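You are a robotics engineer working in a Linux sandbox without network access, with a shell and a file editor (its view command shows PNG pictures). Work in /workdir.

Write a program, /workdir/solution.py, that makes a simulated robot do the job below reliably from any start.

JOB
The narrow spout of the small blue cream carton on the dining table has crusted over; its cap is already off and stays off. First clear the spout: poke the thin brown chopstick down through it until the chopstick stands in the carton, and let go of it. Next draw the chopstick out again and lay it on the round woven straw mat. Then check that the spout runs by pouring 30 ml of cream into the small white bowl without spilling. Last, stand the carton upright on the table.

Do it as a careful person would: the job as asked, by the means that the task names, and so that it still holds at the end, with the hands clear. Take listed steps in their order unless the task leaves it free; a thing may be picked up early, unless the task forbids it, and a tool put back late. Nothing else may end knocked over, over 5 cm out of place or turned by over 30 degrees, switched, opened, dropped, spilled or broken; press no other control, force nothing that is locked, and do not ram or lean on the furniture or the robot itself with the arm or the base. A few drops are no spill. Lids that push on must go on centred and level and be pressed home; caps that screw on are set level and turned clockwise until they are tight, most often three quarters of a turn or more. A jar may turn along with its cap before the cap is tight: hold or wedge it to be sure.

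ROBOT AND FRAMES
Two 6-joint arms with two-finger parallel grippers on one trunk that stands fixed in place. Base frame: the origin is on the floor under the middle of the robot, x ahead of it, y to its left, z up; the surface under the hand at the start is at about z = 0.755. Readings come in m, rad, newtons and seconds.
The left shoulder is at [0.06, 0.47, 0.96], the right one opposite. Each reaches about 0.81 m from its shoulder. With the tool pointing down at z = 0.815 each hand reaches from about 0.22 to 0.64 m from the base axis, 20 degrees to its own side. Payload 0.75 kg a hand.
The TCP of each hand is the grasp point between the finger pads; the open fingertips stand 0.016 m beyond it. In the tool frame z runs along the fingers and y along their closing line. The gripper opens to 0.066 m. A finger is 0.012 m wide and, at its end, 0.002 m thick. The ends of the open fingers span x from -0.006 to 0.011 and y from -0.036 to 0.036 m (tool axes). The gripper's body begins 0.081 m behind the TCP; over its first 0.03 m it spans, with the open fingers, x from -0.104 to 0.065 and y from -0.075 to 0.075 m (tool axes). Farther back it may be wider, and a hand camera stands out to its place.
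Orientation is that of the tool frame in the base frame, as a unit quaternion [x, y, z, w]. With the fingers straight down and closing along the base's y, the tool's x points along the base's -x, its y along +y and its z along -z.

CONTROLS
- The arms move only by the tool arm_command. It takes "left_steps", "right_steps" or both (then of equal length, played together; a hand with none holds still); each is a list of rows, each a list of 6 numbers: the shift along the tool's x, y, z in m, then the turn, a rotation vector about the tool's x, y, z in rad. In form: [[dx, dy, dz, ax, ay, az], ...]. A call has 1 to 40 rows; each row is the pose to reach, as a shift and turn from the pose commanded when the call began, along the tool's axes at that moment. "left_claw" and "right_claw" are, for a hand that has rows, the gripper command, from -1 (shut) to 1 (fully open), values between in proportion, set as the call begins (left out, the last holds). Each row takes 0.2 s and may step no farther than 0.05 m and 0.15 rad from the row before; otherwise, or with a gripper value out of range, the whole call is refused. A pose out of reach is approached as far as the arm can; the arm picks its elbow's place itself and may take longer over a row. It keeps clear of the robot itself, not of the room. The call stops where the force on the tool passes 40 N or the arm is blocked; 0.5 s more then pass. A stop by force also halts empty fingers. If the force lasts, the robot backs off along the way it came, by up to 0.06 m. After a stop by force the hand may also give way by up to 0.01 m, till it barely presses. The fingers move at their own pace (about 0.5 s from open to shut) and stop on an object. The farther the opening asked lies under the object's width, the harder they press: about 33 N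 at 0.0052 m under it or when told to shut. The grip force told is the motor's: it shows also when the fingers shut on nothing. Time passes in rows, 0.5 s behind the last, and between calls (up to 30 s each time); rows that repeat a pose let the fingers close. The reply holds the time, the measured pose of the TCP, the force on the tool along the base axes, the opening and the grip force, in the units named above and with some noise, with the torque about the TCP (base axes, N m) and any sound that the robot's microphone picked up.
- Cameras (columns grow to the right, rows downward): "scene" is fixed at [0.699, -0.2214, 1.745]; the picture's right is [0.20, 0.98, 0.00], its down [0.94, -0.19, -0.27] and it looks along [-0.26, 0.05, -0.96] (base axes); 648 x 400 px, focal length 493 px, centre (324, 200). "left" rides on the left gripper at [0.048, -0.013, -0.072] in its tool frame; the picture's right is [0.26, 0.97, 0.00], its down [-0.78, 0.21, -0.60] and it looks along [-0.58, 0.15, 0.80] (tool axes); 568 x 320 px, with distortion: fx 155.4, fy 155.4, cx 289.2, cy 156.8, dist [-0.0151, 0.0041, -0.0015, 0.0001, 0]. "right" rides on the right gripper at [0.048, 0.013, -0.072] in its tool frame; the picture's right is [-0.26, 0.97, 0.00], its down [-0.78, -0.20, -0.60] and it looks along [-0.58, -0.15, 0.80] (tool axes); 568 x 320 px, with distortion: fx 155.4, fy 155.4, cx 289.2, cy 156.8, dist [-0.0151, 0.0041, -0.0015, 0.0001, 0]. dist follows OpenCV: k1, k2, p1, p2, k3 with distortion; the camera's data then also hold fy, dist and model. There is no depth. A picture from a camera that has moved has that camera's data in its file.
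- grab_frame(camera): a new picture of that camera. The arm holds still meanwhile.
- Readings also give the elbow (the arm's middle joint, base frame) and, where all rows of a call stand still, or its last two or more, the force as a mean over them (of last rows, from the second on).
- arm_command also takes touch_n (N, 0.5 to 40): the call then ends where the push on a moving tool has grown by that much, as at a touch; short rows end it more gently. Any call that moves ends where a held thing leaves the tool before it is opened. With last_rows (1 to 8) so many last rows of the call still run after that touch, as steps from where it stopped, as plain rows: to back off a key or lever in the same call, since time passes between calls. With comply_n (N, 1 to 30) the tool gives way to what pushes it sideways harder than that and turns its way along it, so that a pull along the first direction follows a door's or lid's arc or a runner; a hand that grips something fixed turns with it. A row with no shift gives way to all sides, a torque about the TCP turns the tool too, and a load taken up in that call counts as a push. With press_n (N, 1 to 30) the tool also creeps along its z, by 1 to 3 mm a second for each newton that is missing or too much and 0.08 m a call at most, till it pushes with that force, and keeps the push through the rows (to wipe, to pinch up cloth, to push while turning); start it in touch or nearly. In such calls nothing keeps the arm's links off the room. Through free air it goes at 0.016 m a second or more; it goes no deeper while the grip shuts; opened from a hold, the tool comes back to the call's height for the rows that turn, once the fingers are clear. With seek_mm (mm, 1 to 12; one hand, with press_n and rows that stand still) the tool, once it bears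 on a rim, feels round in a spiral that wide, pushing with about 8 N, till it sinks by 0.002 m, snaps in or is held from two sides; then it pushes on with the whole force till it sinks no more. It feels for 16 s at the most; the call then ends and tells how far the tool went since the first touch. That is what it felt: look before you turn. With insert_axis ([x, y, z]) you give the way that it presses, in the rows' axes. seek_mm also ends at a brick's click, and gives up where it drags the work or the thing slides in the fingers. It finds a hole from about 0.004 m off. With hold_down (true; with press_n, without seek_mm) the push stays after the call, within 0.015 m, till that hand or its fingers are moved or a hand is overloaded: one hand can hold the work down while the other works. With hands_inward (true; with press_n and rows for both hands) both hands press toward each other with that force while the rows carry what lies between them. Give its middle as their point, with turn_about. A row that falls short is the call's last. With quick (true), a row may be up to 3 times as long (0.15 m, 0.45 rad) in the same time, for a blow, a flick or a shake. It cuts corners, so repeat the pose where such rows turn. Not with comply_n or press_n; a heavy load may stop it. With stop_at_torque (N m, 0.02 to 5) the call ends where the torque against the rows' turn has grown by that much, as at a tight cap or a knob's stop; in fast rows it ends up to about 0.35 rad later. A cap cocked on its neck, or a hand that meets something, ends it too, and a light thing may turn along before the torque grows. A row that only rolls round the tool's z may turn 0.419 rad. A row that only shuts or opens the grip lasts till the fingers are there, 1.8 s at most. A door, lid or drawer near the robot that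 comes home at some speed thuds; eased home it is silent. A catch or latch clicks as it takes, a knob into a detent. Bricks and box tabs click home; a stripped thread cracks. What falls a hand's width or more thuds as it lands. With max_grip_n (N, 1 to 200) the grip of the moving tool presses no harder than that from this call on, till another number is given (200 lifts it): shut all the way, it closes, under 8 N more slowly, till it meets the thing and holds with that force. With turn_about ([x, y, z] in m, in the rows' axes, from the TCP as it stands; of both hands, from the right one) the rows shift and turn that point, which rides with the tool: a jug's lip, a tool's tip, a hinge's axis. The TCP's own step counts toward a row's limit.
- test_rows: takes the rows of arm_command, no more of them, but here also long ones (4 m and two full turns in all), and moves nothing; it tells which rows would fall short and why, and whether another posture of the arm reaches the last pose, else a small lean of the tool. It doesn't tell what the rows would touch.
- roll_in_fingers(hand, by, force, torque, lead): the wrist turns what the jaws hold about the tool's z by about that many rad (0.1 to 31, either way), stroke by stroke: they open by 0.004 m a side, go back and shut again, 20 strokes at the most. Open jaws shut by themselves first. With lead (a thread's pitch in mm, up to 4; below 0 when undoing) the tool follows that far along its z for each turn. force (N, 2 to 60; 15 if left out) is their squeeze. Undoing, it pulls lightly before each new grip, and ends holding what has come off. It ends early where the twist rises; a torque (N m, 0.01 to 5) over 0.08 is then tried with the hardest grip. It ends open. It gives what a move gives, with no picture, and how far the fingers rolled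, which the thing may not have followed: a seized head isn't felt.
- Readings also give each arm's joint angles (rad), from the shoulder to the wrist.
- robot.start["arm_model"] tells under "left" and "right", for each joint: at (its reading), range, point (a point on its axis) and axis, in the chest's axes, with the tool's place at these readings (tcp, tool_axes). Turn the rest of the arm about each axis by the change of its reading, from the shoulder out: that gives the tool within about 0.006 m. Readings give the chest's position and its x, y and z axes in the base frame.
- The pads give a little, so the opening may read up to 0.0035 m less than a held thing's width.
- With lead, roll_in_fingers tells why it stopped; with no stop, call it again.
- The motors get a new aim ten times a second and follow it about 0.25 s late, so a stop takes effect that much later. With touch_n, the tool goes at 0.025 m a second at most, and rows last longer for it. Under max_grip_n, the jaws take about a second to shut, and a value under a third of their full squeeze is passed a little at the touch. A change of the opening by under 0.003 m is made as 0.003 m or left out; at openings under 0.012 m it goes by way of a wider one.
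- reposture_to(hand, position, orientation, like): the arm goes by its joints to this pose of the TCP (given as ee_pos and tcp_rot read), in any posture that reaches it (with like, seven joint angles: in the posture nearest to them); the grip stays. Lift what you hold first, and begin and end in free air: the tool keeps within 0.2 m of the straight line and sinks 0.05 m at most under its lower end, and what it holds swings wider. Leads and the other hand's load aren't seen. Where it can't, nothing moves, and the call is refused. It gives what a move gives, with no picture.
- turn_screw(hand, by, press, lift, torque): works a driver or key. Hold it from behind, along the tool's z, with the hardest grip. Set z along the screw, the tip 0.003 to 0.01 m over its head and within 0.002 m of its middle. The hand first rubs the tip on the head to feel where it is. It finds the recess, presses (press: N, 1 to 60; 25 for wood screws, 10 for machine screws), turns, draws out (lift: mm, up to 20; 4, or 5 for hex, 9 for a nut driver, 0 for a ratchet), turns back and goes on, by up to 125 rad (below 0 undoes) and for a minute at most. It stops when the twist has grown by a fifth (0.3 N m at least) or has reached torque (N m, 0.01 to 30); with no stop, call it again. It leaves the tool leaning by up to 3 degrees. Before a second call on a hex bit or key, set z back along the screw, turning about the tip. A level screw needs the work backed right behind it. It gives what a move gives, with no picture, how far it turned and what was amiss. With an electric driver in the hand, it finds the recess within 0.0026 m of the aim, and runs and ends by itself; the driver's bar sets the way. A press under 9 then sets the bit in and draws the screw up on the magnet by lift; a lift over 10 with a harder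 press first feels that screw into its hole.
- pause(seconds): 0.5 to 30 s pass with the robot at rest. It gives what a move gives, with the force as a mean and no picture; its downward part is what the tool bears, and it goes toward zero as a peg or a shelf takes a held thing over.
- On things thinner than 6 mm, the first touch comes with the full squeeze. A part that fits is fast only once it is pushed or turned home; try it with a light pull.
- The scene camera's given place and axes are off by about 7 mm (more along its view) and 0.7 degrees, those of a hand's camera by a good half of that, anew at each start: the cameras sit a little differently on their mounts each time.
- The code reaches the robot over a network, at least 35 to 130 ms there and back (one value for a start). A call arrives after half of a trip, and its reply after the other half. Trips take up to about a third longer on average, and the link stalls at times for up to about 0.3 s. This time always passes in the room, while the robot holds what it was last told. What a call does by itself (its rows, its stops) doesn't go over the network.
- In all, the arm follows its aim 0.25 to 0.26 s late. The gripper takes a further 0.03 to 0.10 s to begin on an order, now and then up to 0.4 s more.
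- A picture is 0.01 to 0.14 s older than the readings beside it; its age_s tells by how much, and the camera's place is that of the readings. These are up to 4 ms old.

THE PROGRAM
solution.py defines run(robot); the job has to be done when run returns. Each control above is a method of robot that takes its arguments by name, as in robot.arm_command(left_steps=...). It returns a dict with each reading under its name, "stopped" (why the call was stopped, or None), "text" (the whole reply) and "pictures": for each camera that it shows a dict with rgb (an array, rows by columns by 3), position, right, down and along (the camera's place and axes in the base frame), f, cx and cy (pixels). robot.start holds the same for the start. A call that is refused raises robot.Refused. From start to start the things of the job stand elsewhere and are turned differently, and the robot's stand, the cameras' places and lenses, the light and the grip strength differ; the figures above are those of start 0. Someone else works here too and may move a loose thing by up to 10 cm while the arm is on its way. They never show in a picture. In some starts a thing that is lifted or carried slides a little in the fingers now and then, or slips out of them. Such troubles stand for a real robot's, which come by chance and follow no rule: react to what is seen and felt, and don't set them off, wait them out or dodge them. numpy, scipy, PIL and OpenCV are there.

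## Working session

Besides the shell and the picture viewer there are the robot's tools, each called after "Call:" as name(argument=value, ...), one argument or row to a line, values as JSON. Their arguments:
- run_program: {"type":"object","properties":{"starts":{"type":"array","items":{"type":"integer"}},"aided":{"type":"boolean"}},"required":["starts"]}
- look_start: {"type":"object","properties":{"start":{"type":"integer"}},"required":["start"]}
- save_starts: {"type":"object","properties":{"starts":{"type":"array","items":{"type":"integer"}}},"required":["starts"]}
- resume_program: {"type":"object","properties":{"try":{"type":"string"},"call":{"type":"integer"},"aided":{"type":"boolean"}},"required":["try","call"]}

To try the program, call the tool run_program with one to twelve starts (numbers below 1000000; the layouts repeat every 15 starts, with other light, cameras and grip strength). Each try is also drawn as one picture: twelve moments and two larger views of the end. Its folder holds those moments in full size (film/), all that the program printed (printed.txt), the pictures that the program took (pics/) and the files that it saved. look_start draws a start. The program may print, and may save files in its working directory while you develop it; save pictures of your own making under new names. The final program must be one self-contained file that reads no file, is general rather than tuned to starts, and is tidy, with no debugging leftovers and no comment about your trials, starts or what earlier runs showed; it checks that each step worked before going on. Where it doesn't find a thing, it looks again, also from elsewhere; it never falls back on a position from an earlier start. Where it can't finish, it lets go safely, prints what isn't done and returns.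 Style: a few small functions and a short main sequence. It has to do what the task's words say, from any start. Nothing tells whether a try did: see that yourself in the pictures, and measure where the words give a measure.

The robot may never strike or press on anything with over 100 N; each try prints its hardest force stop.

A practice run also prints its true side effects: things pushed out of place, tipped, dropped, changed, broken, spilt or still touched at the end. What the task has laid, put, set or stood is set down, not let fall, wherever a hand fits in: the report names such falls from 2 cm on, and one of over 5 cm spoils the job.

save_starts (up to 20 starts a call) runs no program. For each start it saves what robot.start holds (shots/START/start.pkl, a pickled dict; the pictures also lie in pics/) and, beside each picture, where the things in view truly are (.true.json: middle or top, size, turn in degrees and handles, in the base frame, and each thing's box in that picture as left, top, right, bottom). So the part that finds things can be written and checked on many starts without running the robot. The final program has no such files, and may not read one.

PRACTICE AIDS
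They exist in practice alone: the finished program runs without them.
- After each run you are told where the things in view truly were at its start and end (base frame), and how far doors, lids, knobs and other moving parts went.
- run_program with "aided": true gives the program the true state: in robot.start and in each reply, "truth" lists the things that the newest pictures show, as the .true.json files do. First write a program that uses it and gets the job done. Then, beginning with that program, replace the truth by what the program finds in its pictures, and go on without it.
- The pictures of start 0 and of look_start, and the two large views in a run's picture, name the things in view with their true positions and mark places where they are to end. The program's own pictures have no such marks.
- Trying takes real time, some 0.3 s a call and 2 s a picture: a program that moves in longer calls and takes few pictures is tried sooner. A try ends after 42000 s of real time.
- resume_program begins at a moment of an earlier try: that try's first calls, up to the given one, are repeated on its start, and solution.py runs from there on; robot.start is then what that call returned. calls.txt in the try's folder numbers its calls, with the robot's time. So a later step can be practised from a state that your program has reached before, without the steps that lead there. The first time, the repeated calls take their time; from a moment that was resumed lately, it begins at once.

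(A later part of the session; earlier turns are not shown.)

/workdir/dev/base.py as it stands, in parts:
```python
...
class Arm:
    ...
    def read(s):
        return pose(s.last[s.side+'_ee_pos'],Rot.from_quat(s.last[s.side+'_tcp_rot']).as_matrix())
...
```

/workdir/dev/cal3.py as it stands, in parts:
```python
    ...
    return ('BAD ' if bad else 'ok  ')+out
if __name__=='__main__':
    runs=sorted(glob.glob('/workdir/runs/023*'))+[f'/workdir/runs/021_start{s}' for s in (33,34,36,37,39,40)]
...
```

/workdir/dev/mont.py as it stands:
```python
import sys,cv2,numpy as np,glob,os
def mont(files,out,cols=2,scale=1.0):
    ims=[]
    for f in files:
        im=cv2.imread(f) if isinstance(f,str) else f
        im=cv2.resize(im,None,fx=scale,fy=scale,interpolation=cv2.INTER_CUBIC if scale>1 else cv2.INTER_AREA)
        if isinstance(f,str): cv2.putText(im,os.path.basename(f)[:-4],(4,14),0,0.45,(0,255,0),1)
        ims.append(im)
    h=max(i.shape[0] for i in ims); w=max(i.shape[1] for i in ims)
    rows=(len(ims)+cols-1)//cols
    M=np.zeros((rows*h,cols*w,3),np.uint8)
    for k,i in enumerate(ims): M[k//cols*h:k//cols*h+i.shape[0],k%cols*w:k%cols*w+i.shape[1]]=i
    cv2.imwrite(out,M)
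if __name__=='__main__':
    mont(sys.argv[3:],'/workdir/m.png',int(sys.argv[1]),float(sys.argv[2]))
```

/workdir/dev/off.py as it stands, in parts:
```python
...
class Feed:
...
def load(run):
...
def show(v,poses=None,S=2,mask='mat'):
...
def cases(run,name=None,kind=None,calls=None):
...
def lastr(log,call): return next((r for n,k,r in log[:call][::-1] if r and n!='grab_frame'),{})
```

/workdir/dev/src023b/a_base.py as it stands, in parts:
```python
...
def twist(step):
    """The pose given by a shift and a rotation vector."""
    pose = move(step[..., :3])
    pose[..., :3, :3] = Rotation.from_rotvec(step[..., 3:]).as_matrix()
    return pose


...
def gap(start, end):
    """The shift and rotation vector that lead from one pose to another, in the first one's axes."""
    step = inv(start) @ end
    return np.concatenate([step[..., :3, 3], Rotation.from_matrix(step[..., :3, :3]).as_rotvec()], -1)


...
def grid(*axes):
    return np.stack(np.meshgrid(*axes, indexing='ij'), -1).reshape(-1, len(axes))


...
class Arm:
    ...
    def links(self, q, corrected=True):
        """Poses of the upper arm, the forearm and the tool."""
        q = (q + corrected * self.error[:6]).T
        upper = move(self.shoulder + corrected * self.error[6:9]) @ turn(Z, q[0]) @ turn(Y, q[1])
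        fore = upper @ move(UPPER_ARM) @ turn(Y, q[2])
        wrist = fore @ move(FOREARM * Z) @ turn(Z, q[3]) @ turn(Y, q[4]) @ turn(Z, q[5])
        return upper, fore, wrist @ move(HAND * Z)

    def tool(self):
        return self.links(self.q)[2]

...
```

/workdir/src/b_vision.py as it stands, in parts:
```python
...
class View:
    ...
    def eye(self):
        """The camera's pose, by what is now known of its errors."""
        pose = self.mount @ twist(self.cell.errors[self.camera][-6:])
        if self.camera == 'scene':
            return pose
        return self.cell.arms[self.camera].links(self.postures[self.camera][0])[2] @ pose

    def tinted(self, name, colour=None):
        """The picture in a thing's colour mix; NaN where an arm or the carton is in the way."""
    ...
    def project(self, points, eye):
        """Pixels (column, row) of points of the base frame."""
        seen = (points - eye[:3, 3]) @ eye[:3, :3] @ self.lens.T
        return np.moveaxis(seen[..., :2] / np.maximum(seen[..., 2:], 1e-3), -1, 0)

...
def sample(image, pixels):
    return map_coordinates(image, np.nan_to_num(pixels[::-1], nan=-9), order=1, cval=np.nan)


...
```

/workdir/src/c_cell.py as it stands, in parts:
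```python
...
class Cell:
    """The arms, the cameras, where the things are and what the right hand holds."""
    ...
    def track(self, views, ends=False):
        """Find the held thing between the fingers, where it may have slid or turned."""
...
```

```bash
cd /workdir/dev && export OMP_NUM_THREADS=1 OPENBLAS_NUM_THREADS=1 && cat > v12.py <<'E'
from off import *
np.set_printoptions(precision=1)
for run in sorted(glob.glob('/workdir/runs/023_*')):
    st,log,C=pickle.load(open(f'{run}/log.pkl','rb'))
    H=[c for c in C if c['kind']=='track' and c['name']=='carton']
    if not H: continue
    h0=H[0]['hold']; print(run[-7:],'hold0',h0[:3,3]*1e3)
    for c in [H[i] for i in (1,2,3,5,8,len(H)-3,len(H)-1)]:
        g=gap(np.eye(4),c['hold']@inv(h0)); t=np.array(c['truth']['heavy cream carton']['centre']); print('   ',c['call'],g[:3]*1e3,np.degrees(g[3:]))
ims=[]
for c,cell,V in cases('/workdir/runs/023_start46','carton','track',[268,275,282,289,295,304,340,349]):
    ims.append(show(V[0],{'carton':cell.poses['carton']},1,None))
mont(ims,'/workdir/m.png',3)
E
python v12.py
```

```text
start32 hold0 [-96.6   0.   25.9]
    210 [-2.7 -1.4  0.9] [0.1 1.3 0. ]
    217 [-3.2 -1.8  1. ] [-0.1  1.7 -0. ]
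    220 [-4.1  0.3  4.8] [0.  5.8 0. ]
    226 [-3.9  0.3  3.4] [0.  4.9 0. ]
    235 [-4.  -1.   3.5] [0.  5.1 0. ]
    280 [-4.  -0.2  4.2] [0.5 5.  0. ]
    286 [-2.9 -1.1  3.1] [0.5 5.  0. ]
start35 hold0 [-96.6   0.   25.9]
    220 [ 0.4  0.9 -0.1] [ 0.2  2.6 -0. ]
    227 [-2.3  0.7  0.3] [ 0.1  6.4 -0. ]
    230 [-3.2  0.8  1.2] [ 0.   6.3 -0. ]
    236 [-2.9  1.5  1. ] [-0.   6.4 -0. ]
    245 [-2.8  0.9  0.6] [-0.1  6.5 -0. ]
    299 [-3.3  1.1  1.2] [-0.2  6.5 -0. ]
    305 [-2.4  0.2  0.1] [-0.2  6.5 -0. ]
start41 hold0 [-96.6   0.   25.9]
    234 [-0.3 -0.5 -0.1] [ 0.1  3.  -0. ]
    241 [-0.2  0.3  0.3] [ 0.   4.5 -0. ]
    248 [0.4 0.5 0.2] [-0.2  4.5 -0. ]
    257 [-3.   0.9  0.2] [-0.3  7.8 -0. ]
    266 [-4.3  0.2  1. ] [-0.6  7.9 -0. ]
    338 [-4.8  0.4  0.9] [-0.3 11.5  0. ]
    344 [-7.1 -0.2  1.5] [-0.  13.8  0.1]
start42 hold0 [-96.6  -0.   25.9]
    248 [-2.6 -0.7 -0.1] [-0.1  2.3 -0. ]
    255 [-1.5 -0.8  0.2] [-0.2  3.9 -0. ]
    258 [-3.8 -0.9  2.1] [0.1 3.2 0. ]
    264 [-3.1 -1.6  1.8] [0.5 3.3 0. ]
    273 [-2.4  0.1  0.9] [0.2 3.6 0. ]
    321 [-1.1  0.2  0.6] [-0.9  3.8 -0. ]
    327 [-1.3 -1.2 -0. ] [-0.7  4.1 -0. ]
start43 hold0 [-96.6  -0.   25.9]
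    209 [-4.4 -1.9  2.2] [-0.  2.  0.]
    216 [-3.4 -1.2  1.4] [0.1 0.6 0. ]
    219 [-5.   0.1  1.4] [0.3 0.1 0. ]
    225 [-4.2  1.2  1.1] [0.6 0.1 0. ]
    234 [-3.6 -0.6  0.9] [0.9 0.1 0. ]
    294 [-5.  -0.3  1.6] [ 0.9 -0.   0. ]
    300 [-4.8 -1.1  1.8] [1.  0.6 0. ]
start44 hold0 [-96.6  -0.   25.9]
    213 [-1.8  0.7 -1. ] [ 0.1  1.4 -0. ]
    220 [-1.9  0.5 -1. ] [0.1 1.2 0. ]
    223 [-3.4  0.8 -0.3] [-0.1  1.5 -0. ]
    229 [-3.6  0.7 -0.2] [-0.2  1.3 -0. ]
    238 [-3.5  0.5 -0.7] [-0.2  1.4 -0. ]
    295 [-4.3  1.4  2.1] [-0.1  4.   0. ]
    301 [-1.9  0.6  0.9] [0.3 3.7 0. ]
start46 hold0 [-96.6   0.   25.9]
    275 [-1.7  0.   1.3] [ 0.1  1.3 -0. ]
    282 [-2.4 -0.2  0. ] [ 0.2  3.  -0. ]
    289 [-1.9 -1.2  0.9] [0.6 3.3 0. ]
    295 [-3.7  0.4  5. ] [0.8 7.  0. ]
    304 [-5.2 -0.1 11.6] [ 1.1 14.5 -0. ]
    343 [-3.8  0.2 10.7] [ 2.1 14.9  0.1]
    349 [-3.8 -0.1 12.1] [ 2.1 14.9  0.1]
start47 hold0 [-96.6   0.   25.9]
    241 [-2.2  0.5  0.6] [-0.2  1.  -0. ]
    248 [-2.8 -0.4  0.8] [-0.   3.8  0. ]
    251 [-2.8 -0.4  0.8] [-0.   3.8  0. ]
    257 [-2.8 -0.4  0.8] [-0.   3.8  0. ]
    266 [-5.   0.3  6.2] [0.1 8.9 0. ]
    326 [-5.   0.3  6.2] [0.1 8.9 0. ]
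    332 [-4.2 -0.   7.4] [ 0.3 10.4  0. ]
start48 hold0 [-96.6   0.   25.9]
    251 [-2.1  0.7  1.7] [0.2 1.8 0. ]
    257 [-1.8  0.2  1.6] [0.3 1.5 0. ]
    260 [-3.   0.7  1.5] [0.3 0.3 0. ]
    266 [-2.8  0.7  1.1] [0.5 0.3 0. ]
    275 [-3.7  0.5  2.3] [0.6 0.2 0. ]
    335 [-3.2  0.6  1.7] [0.7 0.3 0. ]
    341 [-0.9  0.2  1.4] [ 1.  2. -0.]
start49 hold0 [-96.6   0.   25.9]
    219 [-1.5 -0.6 -0.2] [-0.3  1.9  0. ]
    225 [-0.7 -1.   0.3] [-0.7  1.5 -0. ]
    228 [-2.  -0.8  0.7] [-0.9  2.2 -0. ]
    234 [-2.3 -0.6  0.8] [-0.8  2.3 -0. ]
    243 [-2.6 -0.8  0.9] [-0.8  2.5 -0. ]
    303 [-1.6 -0.4 -0.3] [-3.2  2.5 -0.1]
    309 [-1.6 -0.8 -0.4] [-2.8  2.3 -0.1]
start53 hold0 [-96.6   0.   25.9]
    253 [0.2 1.1 0.2] [0.2 1.9 0. ]
    260 [-1.2 -0.1  1.3] [ 0.1  4.1 -0. ]
    267 [-0.8  0.4  1.1] [-0.2  5.6 -0. ]
    273 [-2.4  1.2  2. ] [-0.7  5.6 -0. ]
    282 [-2.3 -0.1  2.1] [-1.   5.7 -0.1]
    339 [-1.5  0.7  1.8] [-0.5  5.8 -0. ]
    345 [-1.  -0.9  2. ] [-0.7  6.  -0. ]
```

View /workdir/m.png

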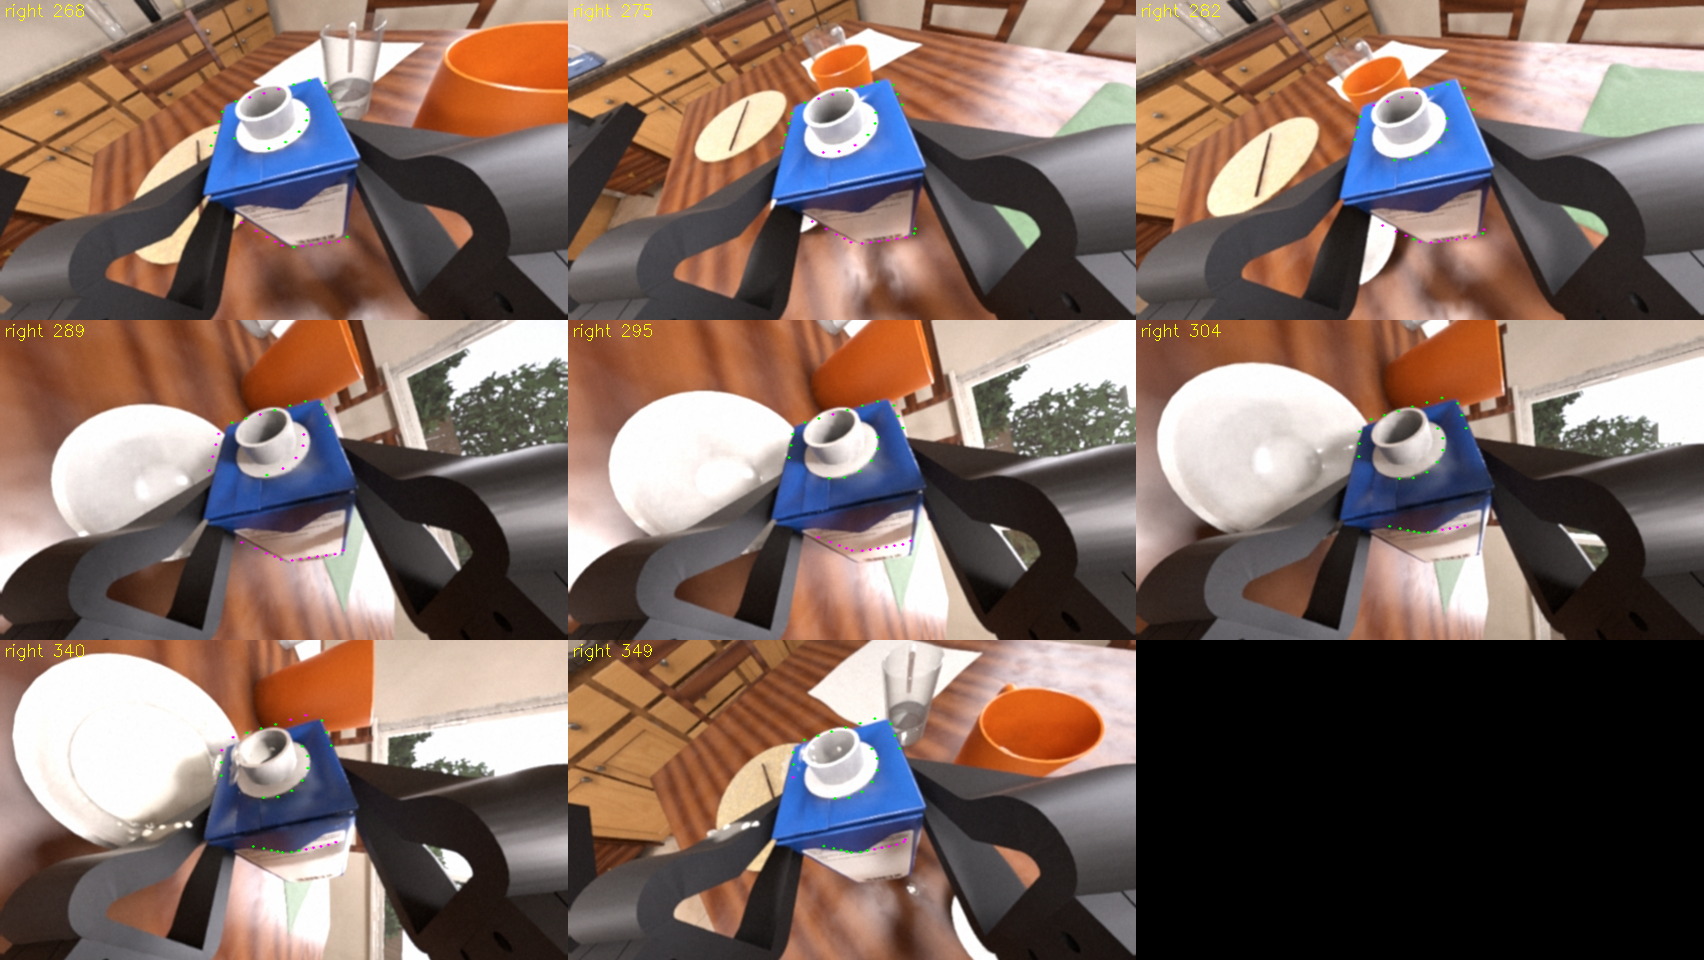

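```bash
cat /tmp/bash_jobs.1000/f4c24cf390c7/stdout /tmp/bash_jobs.1000/f4c24cf390c7/stderr; cd /workdir; wc -l dev/cal3.txt; grep -c '^ok' dev/cal3.txt; grep "start41" dev/cal3.txt | cut -c1-200
```

```text
54
54 dev/cal3.txt
54
ok  023_start41 102 16s  s 96/83/16/88 l 89/51/55/65 r 98/84/57/61 l dev 0.1 r dev 0.8 | mat -0.2,0.6 bowl 0.1,-0.7 carton 0.0,0.2 cap 0.8,-2.7 stick -0.6,0.6 cyaw -0.5 syaw 0.2 gauge -0.0
ok  023_start41 302 16s  s 96/84/21/88 l 89/51/55/66 r 98/83/57/61 l dev 0.2 r dev 0.7 | mat -0.2,0.6 bowl 0.1,-0.8 carton 0.0,0.2 cap 0.9,-2.7 stick -0.7,0.6 cyaw -0.5 syaw 0.3 gauge 0.0
ok  023_start41 402 16s  s 96/83/16/88 l 89/51/55/67 r 98/84/57/61 l dev 0.1 r dev 0.8 | mat -0.2,0.6 bowl 0.1,-0.7 carton 0.0,0.2 cap 0.8,-2.7 stick -1.0,0.1 cyaw -0.4 syaw 0.3 gauge -0.1
```

```bash
cd /workdir/dev && export OMP_NUM_THREADS=1 OPENBLAS_NUM_THREADS=1 && cat > v13.py <<'E'
from off import *
np.set_printoptions(precision=0,suppress=True)
for run in sorted(glob.glob('/workdir/runs/02[13]_*')):
    st,log,C=pickle.load(open(f'{run}/log.pkl','rb'))
    H=[c for c in C if c['kind']=='track' and c['name']=='carton']
    if not H: continue
    cell=Cell(Feed(st)); 
    for k,e in H[0]['errors'].items(): cell.errors[k][:]=e
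    L=[c for c in C if c['kind']=='locate' and c['name']=='carton' and c['call']<H[0]['call']][-1]
    g=L['poses']['carton'][:3,3]+.0665*Z-L['truth']['heavy cream carton']['centre']
    out=[]
    for c in H:
        cell.reading.update(lastr(log,c['call'])); t=c['truth']['heavy cream carton']
        out.append((inv(cell.right.tool())@np.r_[t['centre']+g,1]-H[0]['hold']@[0,0,.0665,1])[:3]*1e3)
    out=np.array(out); print(run[-11:],'first',out[0],'2nd',out[2],'4th',out[4],'mid',out[len(out)//2],'end',out[-3],'last',out[-1],'tilt',H[0]['truth']['heavy cream carton'].get('tilt'),H[-1]['truth']['heavy cream carton'].get('tilt'))
E
python v13.py
```

```text
021_start32 first [ 1. -0. -2.] 2nd [2. 1. 1.] 4th [3. 1. 1.] mid [2. 1. 1.] end [2. 1. 1.] last [-0. -0. -1.] tilt 1 1
021_start33 first [ 1.  0. -1.] 2nd [-0.  1. -3.] 4th [-2.  2. -0.] mid [-3.  2. -0.] end [-3.  2. -0.] last [ 1.  1. -1.] tilt 1 1
021_start34 first [ 1.  1. -1.] 2nd [-0.  1. -1.] 4th [ 0.  1. -1.] mid [-0.  1. -1.] end [ 0.  1. -1.] last [ 0. -0. -1.] tilt 1 4
021_start35 first [ 2.  1. -0.] 2nd [1. 1. 0.] 4th [1. 0. 0.] mid [1. 1. 0.] end [1. 1. 0.] last [ 1.  1. -0.] tilt 1 4
021_start36 first [ 1.  1. -1.] 2nd [-1. -1. -1.] 4th [-1. -1. -2.] mid [-2. -0. -1.] end [-1. -0. -1.] last [ 2.  2. -2.] tilt 2 4
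021_start37 first [ 2. -1. -1.] 2nd [ 0. -0.  0.] 4th [ 1. -1. -0.] mid [ 2. -0. -1.] end [ 1. -1.  0.] last [ 1. -0.  0.] tilt 0 5
021_start39 first [2. 2. 0.] 2nd [-1.  1.  0.] 4th [-2.  0. -0.] mid [-2. -1.  1.] end [-2.  1.  1.] last [2. 1. 0.] tilt 0 1
021_start40 first [-0. -1. -2.] 2nd [-3.  0. -3.] 4th [-2.  0. -2.] mid [-3. -0. -2.] end [-2.  1. -2.] last [-0.  0. -2.] tilt 1 2
023_start32 first [-0. -1.  1.] 2nd [2. 2. 3.] 4th [2. 1. 3.] mid [0. 0. 3.] end [2. 0. 4.] last [-1. -2.  2.] tilt 1 3
023_start35 first [ 2.  1. -1.] 2nd [-1. -0.  1.] 4th [-0.  1.  1.] mid [-1.  0.  1.] end [-1.  0.  1.] last [-0.  0.  0.] tilt 1 3
023_start41 first [ 2. -1. -1.] 2nd [ 4. -1.  2.] 4th [ 2. -0.  3.] mid [2. 1. 4.] end [ 2. -0.  5.] last [-2.  1.  8.] tilt 0 2
023_start42 first [-0. -0. -2.] 2nd [ 2.  2. -3.] 4th [ 2.  1. -3.] mid [ 2.  2. -2.] end [ 2.  1. -2.] last [ 1. -0. -2.] tilt 1 3
023_start43 first [-1. -1. -0.] 2nd [-1.  2.  2.] 4th [1. 3. 1.] mid [0. 3. 1.] end [0. 1. 1.] last [-3. -1.  1.] tilt 2 3
023_start44 first [ 0. -0. -2.] 2nd [-1.  0. -2.] 4th [-0. -0. -1.] mid [-1.  1. -1.] end [-1.  0. -1.] last [-1.  1. -2.] tilt 1 3
023_start46 first [ 2.  2. -0.] 2nd [1. 1. 1.] 4th [-1.  1.  1.] mid [-1.  0.  1.] end [-2. -0.  0.] last [2. 2. 1.] tilt 1 13
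023_start47 first [1. 1. 0.] 2nd [2. 2. 4.] 4th [2. 2. 4.] mid [1. 2. 4.] end [1. 2. 4.] last [1. 1. 2.] tilt 1 7
023_start48 first [ 1.  1. -2.] 2nd [-2.  2. -2.] 4th [-3.  1. -2.] mid [-3. -1. -2.] end [-3.  1. -2.] last [ 1.  1. -1.] tilt 0 1
023_start49 first [ 1.  0. -1.] 2nd [-0. -0. -0.] 4th [-1.  0. -1.] mid [-1. -1. -1.] end [-0. -0. -1.] last [ 0.  1. -1.] tilt 1 2
023_start53 first [ 1.  1. -1.] 2nd [-2.  2. -1.] 4th [-2. -0. -0.] mid [-0. -1. -0.] end [-1. -2. -0.] last [-2.  1.  2.] tilt 1 1
```

```bash
cd /workdir/dev && export OMP_NUM_THREADS=1 OPENBLAS_NUM_THREADS=1 && cat > v14.py <<'E'
from off import *
from multiprocessing import Pool
np.set_printoptions(precision=0,suppress=True)
HALF=np.array([0.0278, 0.0278, 0.0612])
SKIN=np.array([(HALF*(Z+a+u*b+v*np.cross(a,b)),a) for a,b in ((X,Z),(-X,Z),(Y,Z),(-Y,Z),(Z,X)) for u,v in grid(np.linspace(-.9,.9,37),np.linspace(-.85,.85,17))])
MODE=sys.argv[1]
def slid(first,hold,view,now):
    tools=[v.cell.right.links(v.postures['right'][0])[2] for v in (first,view)]
    viewer=(inv(tools[0]@hold)@first.eye())[:3,3]
    points=SKIN[((viewer-SKIN[:,0])*SKIN[:,1]).sum(1)>0,0]
    def img(v):
        if MODE=='b': return v.tinted('carton')/(v.tinted('carton',(1,0,1))+20)
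        r=np.log(v.tinted('carton',(1,0,0))+20)
        if MODE=='r': return r
        g=np.log(v.rgb[...,0].clip(0)+20); return r-cv2.GaussianBlur(g,(0,0),6)
    ims=[img(v) for v in (first,view)]
    def look(i,holds):
        v=(first,view)[i]; P=tools[i]@holds
        s=sample(ims[i],v.project(points@P[:,:3,:3].swapaxes(1,2)+P[:,None,:3,3],v.eye()))
        s=np.nan_to_num(s-np.nanmean(s,1,keepdims=True)); return s/norm(s,axis=1,keepdims=True)
    ref=look(0,hold[None])[0]; base=(look(1,now[None])@ref)[0]
    for shift,ang in ((.003,.05),(.001,.02),(.0004,.008)):
        k=np.arange(-4,5); H=twist(grid(k*shift,[0],k*shift,[0],np.arange(-6,7)*ang,[0]))@now
        sc=look(1,H)@ref; now=H[sc.argmax()]
    return now,sc.max(),base
def one(run):
    out=run[-11:]; first=None; t=time.process_time(); n=0
    for c,cell,V in cases(run,'carton','track'):
        if first is None: first,h0=V[0],c['hold']; now=h0; continue
        n+=1
        if n%3 and n>2 and c['truth']['heavy cream carton']['tilt']>40: continue
        h,s,b=slid(first,h0,V[0],h0); g=gap(np.eye(4),h@inv(h0))
        out+=' %.0f,%.0f,%.0f(%.0f)'%(g[0]*1e3,g[2]*1e3,np.degrees(g[4]),100*s)
    return out
if __name__=='__main__':
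    with Pool(2) as p:
        for o in p.imap(one,[r for r in sorted(glob.glob('/workdir/runs/023_*')) if r[-2:]!='45']): print(o)
E
for m in b h; do echo mode $m; python v14.py $m; done
```

```text
mode b
023_start32 -0,-1,-0(97) -3,5,6(84) -3,4,6(84) -1,0,2(85) -1,-1,2(90) -2,-0,2(86) -1,-1,2(77) -0,-2,1(74) -1,-0,2(73) 0,-1,0(95) -0,-0,1(96)
023_start35 -3,1,3(90) -3,1,3(91) -3,1,3(91) -4,1,3(90) -4,1,4(89) -3,0,4(89) -2,-0,4(89) -2,-0,4(85) -3,0,4(89) -3,0,4(84) -2,-1,4(94) -3,0,3(95)
023_start41 -1,0,0(94) -1,1,0(90) -0,0,0(91) -4,1,4(85) -3,0,4(89) -3,-0,4(88) -3,-0,4(88) -2,-0,5(85) -2,-1,5(86) -2,-1,5(87) -3,-1,5(89) -4,-0,9(82) -4,-1,11(74) -9,3,11(77)
023_start42 0,0,0(95) -0,0,0(86) 1,-0,0(88) 0,0,0(83) 0,0,0(82) 0,0,0(81) 1,-0,0(77) 0,0,0(74) 0,0,0(80) 1,-1,0(87) 1,-0,0(92) 1,-0,0(97)
023_start43 0,1,0(96) -3,-11,-19(76) 0,0,1(82) -0,0,0(79) -0,1,0(75) -3,-14,-20(74) -1,-16,-17(69) -1,-13,-13(64) -1,-18,-21(71) -2,-7,-9(64) -2,-15,-19(70) 0,-0,1(94) -1,-2,1(95)
023_start44 0,0,0(98) -1,1,0(95) -2,1,0(94) -2,1,0(93) -1,1,0(94) -2,1,0(92) -2,2,0(91) -2,1,0(88) -2,1,0(88) -2,1,0(90) -2,1,0(93) 0,0,0(98) -1,0,0(98)
023_start46 -0,-0,-0(96) 0,0,-0(96) -1,1,1(89) -2,-1,1(88) -2,-1,1(87) -2,-1,-0(86) -2,-2,-0(83) -2,-1,0(83) -1,-2,1(83) 0,-1,0(95) -0,-1,2(96)
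023_start47 -0,1,2(93) -2,1,4(88) -2,1,3(88) -2,1,3(88) -3,1,4(89) -4,2,4(87) -3,-0,5(79) -3,1,5(80) -3,0,5(80) -3,-1,5(76) -2,-0,5(83) -1,0,3(91) -1,-1,3(94)
023_start48 -1,2,-1(94) -1,0,0(90) -1,-0,1(89) -1,1,1(90) -1,1,1(90) -1,0,0(91) -1,0,0(89) -1,0,1(84) 0,0,2(86) -1,0,1(84) -1,-0,1(88) 1,1,3(93) 0,0,0(98)
023_start49 0,1,0(97) -0,0,0(96) -0,0,0(96) -0,0,0(95) -1,0,0(93) -1,0,0(93) -1,0,0(90) -1,0,0(88) -0,-0,0(90) -1,0,0(87) 0,-0,0(90) -0,0,0(95) -1,0,0(98)
023_start53 -0,-0,2(89) -1,-0,2(93) -1,-1,3(89) -2,-1,3(90) -3,0,2(90) -2,1,2(90) -2,-0,3(89) -1,-1,3(84) -1,-1,3(85) -1,-0,3(87) -1,-1,3(89) 1,-1,3(89) -5,-1,6(89)
mode h
023_start32 -0,-1,-0(88) -4,9,8(45) -2,-0,-1(65) -1,-0,-0(65) -1,0,1(79) -2,-0,-1(69) -2,0,-0(43) 0,-4,-3(47) 0,-1,1(40) -0,-1,1(76) -0,-0,1(85)
023_start35 -4,1,3(74) -6,2,3(73) -6,2,3(73) -5,2,3(72) -6,2,3(70) -5,2,3(71) -4,1,3(59) -4,1,3(59) -4,1,3(62) -4,1,4(62) -3,-0,4(75) -4,1,3(79)
023_start41 -1,0,0(83) -0,0,0(78) 0,1,0(82) -9,5,3(57) -8,4,3(66) -8,4,3(64) -9,4,3(66) -2,-1,5(54) -5,1,4(64) -4,1,5(65) -4,0,5(66) -6,2,8(59) -11,4,11(48) -11,4,11(48)
023_start42 0,0,0(94) -0,0,0(66) 1,-0,0(76) 0,0,0(60) -0,1,0(61) 0,1,0(67) 2,-1,1(62) 1,-0,1(57) 0,0,0(59) 1,-1,1(73) 1,-1,1(85) 1,-0,0(94)
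023_start43 1,0,-0(78) -2,3,-1(35) -0,-1,-3(44) -1,-0,-6(41) 2,3,-19(35) -2,3,-1(37) 4,2,-15(23) 0,-0,1(32) -1,-3,-4(30) -2,2,1(27) 0,-0,0(38) 0,0,-0(73) -3,-0,2(72)
023_start44 0,0,0(95) -1,1,0(86) -2,1,0(84) -1,0,0(80) -1,1,0(81) -2,2,0(78) -1,1,0(76) -1,0,1(75) -2,1,1(70) -1,0,1(75) -1,0,1(80) 0,0,0(95) -1,0,0(95)
023_start46 -2,-0,2(81) -0,-1,2(69) -3,0,2(81) -4,0,2(77) -3,-0,2(73) -3,0,2(75) -3,0,2(61) -3,0,2(61) -3,0,2(57) -2,1,2(72) -1,-0,2(83)
023_start47 -2,1,3(67) -4,2,3(72) -4,1,3(72) -4,1,3(68) -4,2,3(70) -5,2,2(65) -2,-10,-10(49) -3,-10,-10(47) -4,-4,-4(51) -3,-4,-2(45) -1,-10,-7(48) -3,2,3(62) -2,1,3(74)
023_start48 0,1,0(71) -1,1,0(80) -2,1,0(73) -1,1,0(78) -1,1,0(78) -1,1,0(77) -1,1,0(60) -1,0,0(61) 0,0,1(56) -1,1,0(62) -1,0,0(63) 1,0,1(73) 0,1,0(94)
023_start49 1,0,0(92) -0,0,0(91) -1,1,0(88) -1,1,0(87) -2,1,0(85) -1,0,0(91) -1,0,0(80) -1,0,0(74) -1,0,0(81) -1,-0,0(74) -1,1,0(83) -0,0,0(91) -1,1,0(88)
023_start53 -1,-0,2(58) -1,-0,2(67) -4,2,2(57) -3,0,2(61) -4,1,2(66) -2,1,2(74) -2,0,2(72) -3,1,2(54) -3,1,2(57) -3,1,2(68) -3,2,2(56) -4,3,2(49) -6,0,6(56)
```

```bash
cd /workdir/dev && export OMP_NUM_THREADS=1 OPENBLAS_NUM_THREADS=1 && cat > v15.py <<'E'
from off import *
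ims=[]
for s in (43,32,47):
    K=list(cases(f'/workdir/runs/023_start{s}','carton','track'))
    for i in (0,2,12):
        c,cell,V=K[i]; v=V[0]
        b=v.tinted('carton')/(v.tinted('carton',(1,0,1))+20)
        a=np.clip(v.rgb[60:270,180:390,::-1],0,255).astype(np.uint8)
        g=cv2.applyColorMap(np.clip(np.nan_to_num(b,nan=-1)*200+80,0,255).astype(np.uint8)[60:270,180:390],cv2.COLORMAP_VIRIDIS)
        ims+=[cv2.resize(x,None,fx=1.45,fy=1.45) for x in (a,g)]
mont(ims,'/workdir/m.png',6)
E
python v15.py
```

```text
(no output)
```

View /workdir/m.png

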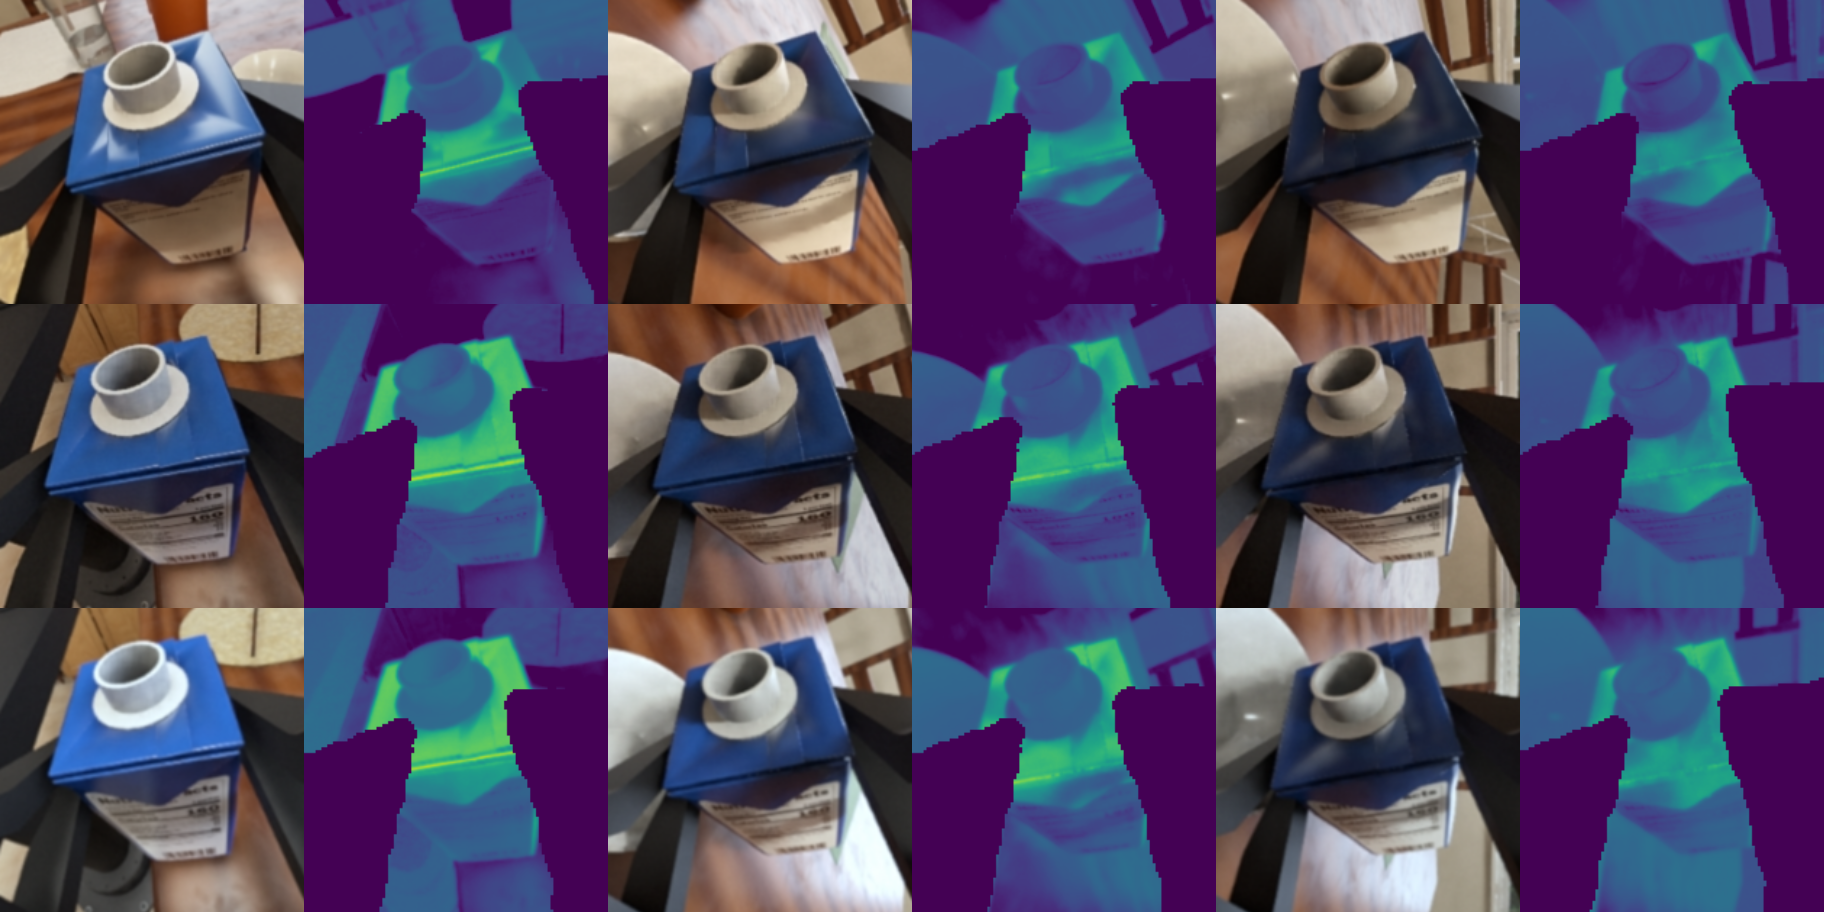

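```bash
cd /workdir/dev && export OMP_NUM_THREADS=1 OPENBLAS_NUM_THREADS=1 && python - <<'E'
s=open('v14.py').read()
a=s.index("    def img(v):"); b=s.index("    ims=[img")
s=s[:a]+'''    def img(v):
        r=np.log(v.rgb[...,0].clip(0)+30)
        if MODE=='l': return v.rgb[...,0]
        if MODE=='r': return r
        return r-cv2.GaussianBlur(r,(0,0),float(MODE))
'''+s[b:]
open('v14.py','w').write(s)
E
for m in l r 5; do echo mode $m; python v14.py $m; done
```

```text
mode l
023_start32 -0,-1,-0(95) -4,10,7(75) -2,1,0(79) -2,1,0(79) -1,-0,1(79) -2,1,-0(73) -3,1,-0(63) -1,0,-0(59) -2,1,-1(56) -0,-0,1(90) -0,-0,1(94)
023_start35 -4,1,3(87) -5,2,3(70) -5,2,3(68) -5,2,3(61) -6,3,3(53) -6,2,3(46) -5,2,3(40) -4,1,4(37) -4,1,4(46) -4,1,4(36) -3,-0,4(88) -4,1,3(91)
023_start41 -1,0,0(86) -0,1,-0(78) 0,0,0(83) -5,2,4(51) -7,3,4(48) -8,4,3(37) 11,18,-15(30) 19,12,22(38) 18,16,25(39) 9,19,-25(28) -5,1,5(33) 17,17,19(38) -11,5,11(66) -11,4,11(66)
023_start42 0,0,0(94) -0,0,0(50) 1,-0,0(56) 0,1,0(41) 0,1,0(39) 1,0,0(38) 3,-2,1(42) 12,16,-16(40) 1,-0,0(40) 1,-0,0(55) 1,-0,0(89) 1,-1,0(97)
023_start43 1,1,-0(86) -3,13,10(54) -2,12,10(54) -3,14,11(52) -3,15,11(50) -3,15,11(48) 12,10,-15(44) 16,2,-10(43) -3,15,11(44) 14,8,-13(45) -2,13,12(44) -0,1,-0(86) -3,0,2(89)
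023_start44 0,0,0(97) -1,0,1(70) -2,1,0(66) -1,1,0(59) -1,1,0(53) -1,1,0(47) -1,1,1(42) 10,16,-17(42) 11,15,-14(40) -0,0,1(46) -1,0,1(66) 0,0,0(97) -1,0,0(98)
023_start46 -2,-0,2(93) -1,-0,2(91) -4,1,2(89) -4,0,2(88) -3,0,2(84) -3,1,2(83) -4,-2,-7(77) -5,-1,-5(74) -4,0,2(83) -2,0,2(91) -1,0,2(94)
023_start47 -2,1,3(87) -4,2,3(85) -4,2,3(85) -5,2,3(82) -4,3,3(79) -5,3,3(73) -7,5,1(59) -6,4,2(61) -6,4,2(60) -6,3,2(54) -5,3,2(67) -3,1,4(84) -2,0,3(91)
023_start48 0,1,0(84) -1,1,0(71) -2,2,-0(70) -3,8,5(67) -3,9,5(64) -2,9,7(61) -3,10,7(55) -2,8,8(50) -3,10,6(55) -4,15,9(48) -2,8,8(54) 1,0,1(87) 0,0,0(98)
023_start49 1,0,0(97) -1,1,0(89) -1,1,0(87) -1,1,0(87) -2,1,0(86) -1,1,0(86) -2,1,0(74) -2,2,-0(74) -1,1,0(81) -2,1,0(74) -1,1,0(80) -0,0,0(93) -1,1,0(95)
023_start53 -1,-0,3(82) -1,-1,3(86) -5,2,2(77) -4,2,2(78) -5,2,2(77) -4,2,2(77) -3,1,2(69) -5,3,2(50) -4,2,2(52) -3,1,2(70) -3,2,2(76) 1,-1,3(76) -6,0,6(82)
mode r
023_start32 -0,-1,0(96) -3,2,-1(78) -2,1,-0(84) -2,1,0(84) -1,-0,1(87) -2,0,-0(82) -2,1,-0(74) -0,-0,-0(71) -1,1,-0(68) -0,-1,1(91) -0,-0,1(95)
023_start35 -4,1,3(85) -5,2,3(68) -5,2,3(66) -5,2,3(60) -6,3,3(54) -5,2,3(48) -5,2,3(44) -4,1,4(42) -4,1,3(50) -4,1,4(41) -3,-0,4(89) -4,0,3(92)
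023_start41 -1,0,0(86) 0,0,0(79) 0,0,0(84) -4,1,4(53) -4,1,4(49) -6,2,4(37) -7,3,3(31) 18,7,25(39) 16,17,20(40) 18,17,20(40) -4,0,5(35) 15,18,15(39) -11,4,11(64) -10,3,11(64)
023_start42 0,0,0(95) -0,0,0(49) 2,-1,1(56) 0,1,0(42) 0,1,0(40) 1,-0,0(40) 3,-2,1(44) 5,-3,2(34) 1,-0,0(42) 1,-1,1(55) 1,-0,0(91) 1,-0,0(97)
023_start43 1,1,-0(90) -3,13,9(60) -1,11,9(60) -3,13,9(59) -2,12,9(57) -3,15,11(56) -2,14,11(50) -2,13,11(48) -2,13,11(53) -2,14,11(48) -2,13,11(53) -0,0,-0(90) -3,-0,2(90)
023_start44 0,0,0(97) -1,0,1(72) -1,1,0(68) -1,0,0(62) -1,1,0(56) -1,1,0(51) -1,1,1(46) -1,-0,1(42) -0,-0,1(43) -1,1,1(51) -1,1,1(70) 0,0,0(97) -1,0,0(98)
023_start46 -2,0,2(94) 0,-1,2(92) -3,0,2(92) -4,1,2(91) -3,0,2(89) -3,0,1(88) -4,-2,-7(83) -4,-1,-5(82) -3,-0,2(87) -1,-0,2(92) -1,-0,2(95)
023_start47 -2,1,3(89) -4,2,3(88) -4,2,3(88) -5,2,3(86) -4,2,3(84) -5,3,3(80) -3,-9,-13(68) -5,3,2(70) -6,3,2(70) -6,3,2(64) -4,3,3(73) -2,1,4(86) -1,0,3(92)
023_start48 0,1,0(84) -1,1,0(74) -2,1,-0(73) -3,8,5(69) -2,8,5(68) -2,9,6(67) -3,11,6(61) -2,8,8(56) -3,11,5(62) -4,13,6(55) -3,11,5(60) 1,0,1(87) 0,0,0(98)
023_start49 1,0,0(96) -1,1,0(89) -1,1,0(88) -1,1,0(88) -2,1,0(87) -1,1,0(87) -1,1,0(78) -1,1,0(79) -1,0,0(84) -2,1,0(79) -1,1,0(83) -0,0,0(93) -1,1,0(95)
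023_start53 -1,-0,3(82) -1,-1,2(86) -4,1,2(76) -4,1,2(77) -4,1,2(76) -3,1,2(77) -2,1,2(70) -3,1,2(54) -3,1,2(56) -2,1,2(70) -3,2,2(75) -0,-1,3(77) -6,0,6(82)
mode 5
023_start32 -0,-1,-0(88) -3,7,6(41) -2,0,-1(58) -2,-0,-1(61) -1,-0,1(77) -2,-0,-1(66) -1,-1,-0(44) 0,-1,0(46) -0,-0,1(37) -0,-1,1(75) -0,-0,1(84)
023_start35 -4,1,3(74) -6,2,3(72) -5,2,3(73) -6,2,3(72) -6,2,3(69) -5,2,3(70) -4,1,3(56) -6,2,3(58) -4,1,3(60) -4,1,3(60) -3,0,4(73) -4,1,3(79)
023_start41 -1,0,0(79) -0,0,0(74) 0,1,0(78) -9,5,3(53) -8,4,3(62) -8,4,3(62) -9,4,3(63) -2,-1,5(48) -5,1,4(62) -4,1,5(63) -5,0,4(63) -6,2,8(57) -11,4,11(48) -10,3,11(50)
023_start42 0,0,0(93) -1,0,0(63) 1,-0,0(76) 0,0,0(56) -0,1,0(58) 0,0,0(64) 2,-1,1(57) -2,2,-1(50) 0,0,0(54) 1,-1,1(71) 1,-1,1(84) 1,-0,0(95)
023_start43 1,0,-0(77) -3,15,12(29) -0,-1,-4(40) -2,-0,-6(37) -1,-1,-12(30) -2,9,6(30) 11,-8,-3(19) 3,-5,-2(28) 12,-8,-1(26) -11,-4,-3(19) -1,-2,-2(30) -0,0,-0(73) -3,0,2(71)
023_start44 0,0,0(95) -1,1,0(85) -2,1,0(83) -1,0,0(80) -1,1,0(81) -2,1,0(79) -1,1,0(76) -1,0,1(74) -2,1,1(67) -1,0,1(74) -2,1,0(78) 0,0,0(94) -1,0,0(95)
023_start46 -2,0,2(76) -0,-1,2(57) -3,0,2(81) -4,0,2(75) -3,-0,2(66) -3,0,2(73) -3,0,2(59) -3,0,2(61) -3,0,2(48) -2,1,2(68) -1,-0,2(79)
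023_start47 -2,1,3(66) -4,1,3(74) -4,1,3(74) -4,1,3(69) -4,2,3(70) -5,0,-1(63) -2,-10,-10(43) -3,-10,-10(39) -5,2,2(48) -2,-8,3(41) -5,3,2(46) -3,2,3(63) -2,0,3(75)
023_start48 0,1,0(72) -1,1,0(78) -2,1,0(69) -1,1,0(77) -1,1,0(77) -1,1,0(76) -1,0,0(56) -1,0,0(60) 0,0,1(53) -1,1,0(61) -1,0,0(62) 1,0,1(73) 0,0,0(94)
023_start49 1,0,0(93) -0,0,0(92) -1,1,0(87) -1,1,0(87) -2,1,0(85) -1,0,0(90) -1,0,0(74) -1,1,0(73) -1,1,0(81) -2,1,0(73) -1,1,0(83) -0,0,0(90) -1,1,0(87)
023_start53 -0,-1,3(49) -1,-1,2(60) -2,-0,3(49) -2,-0,3(54) -3,0,2(58) -2,0,2(71) -2,0,2(67) -1,-1,3(47) -2,0,2(49) -2,0,3(61) -3,1,2(47) 1,-1,3(40) -6,-0,6(50)
```

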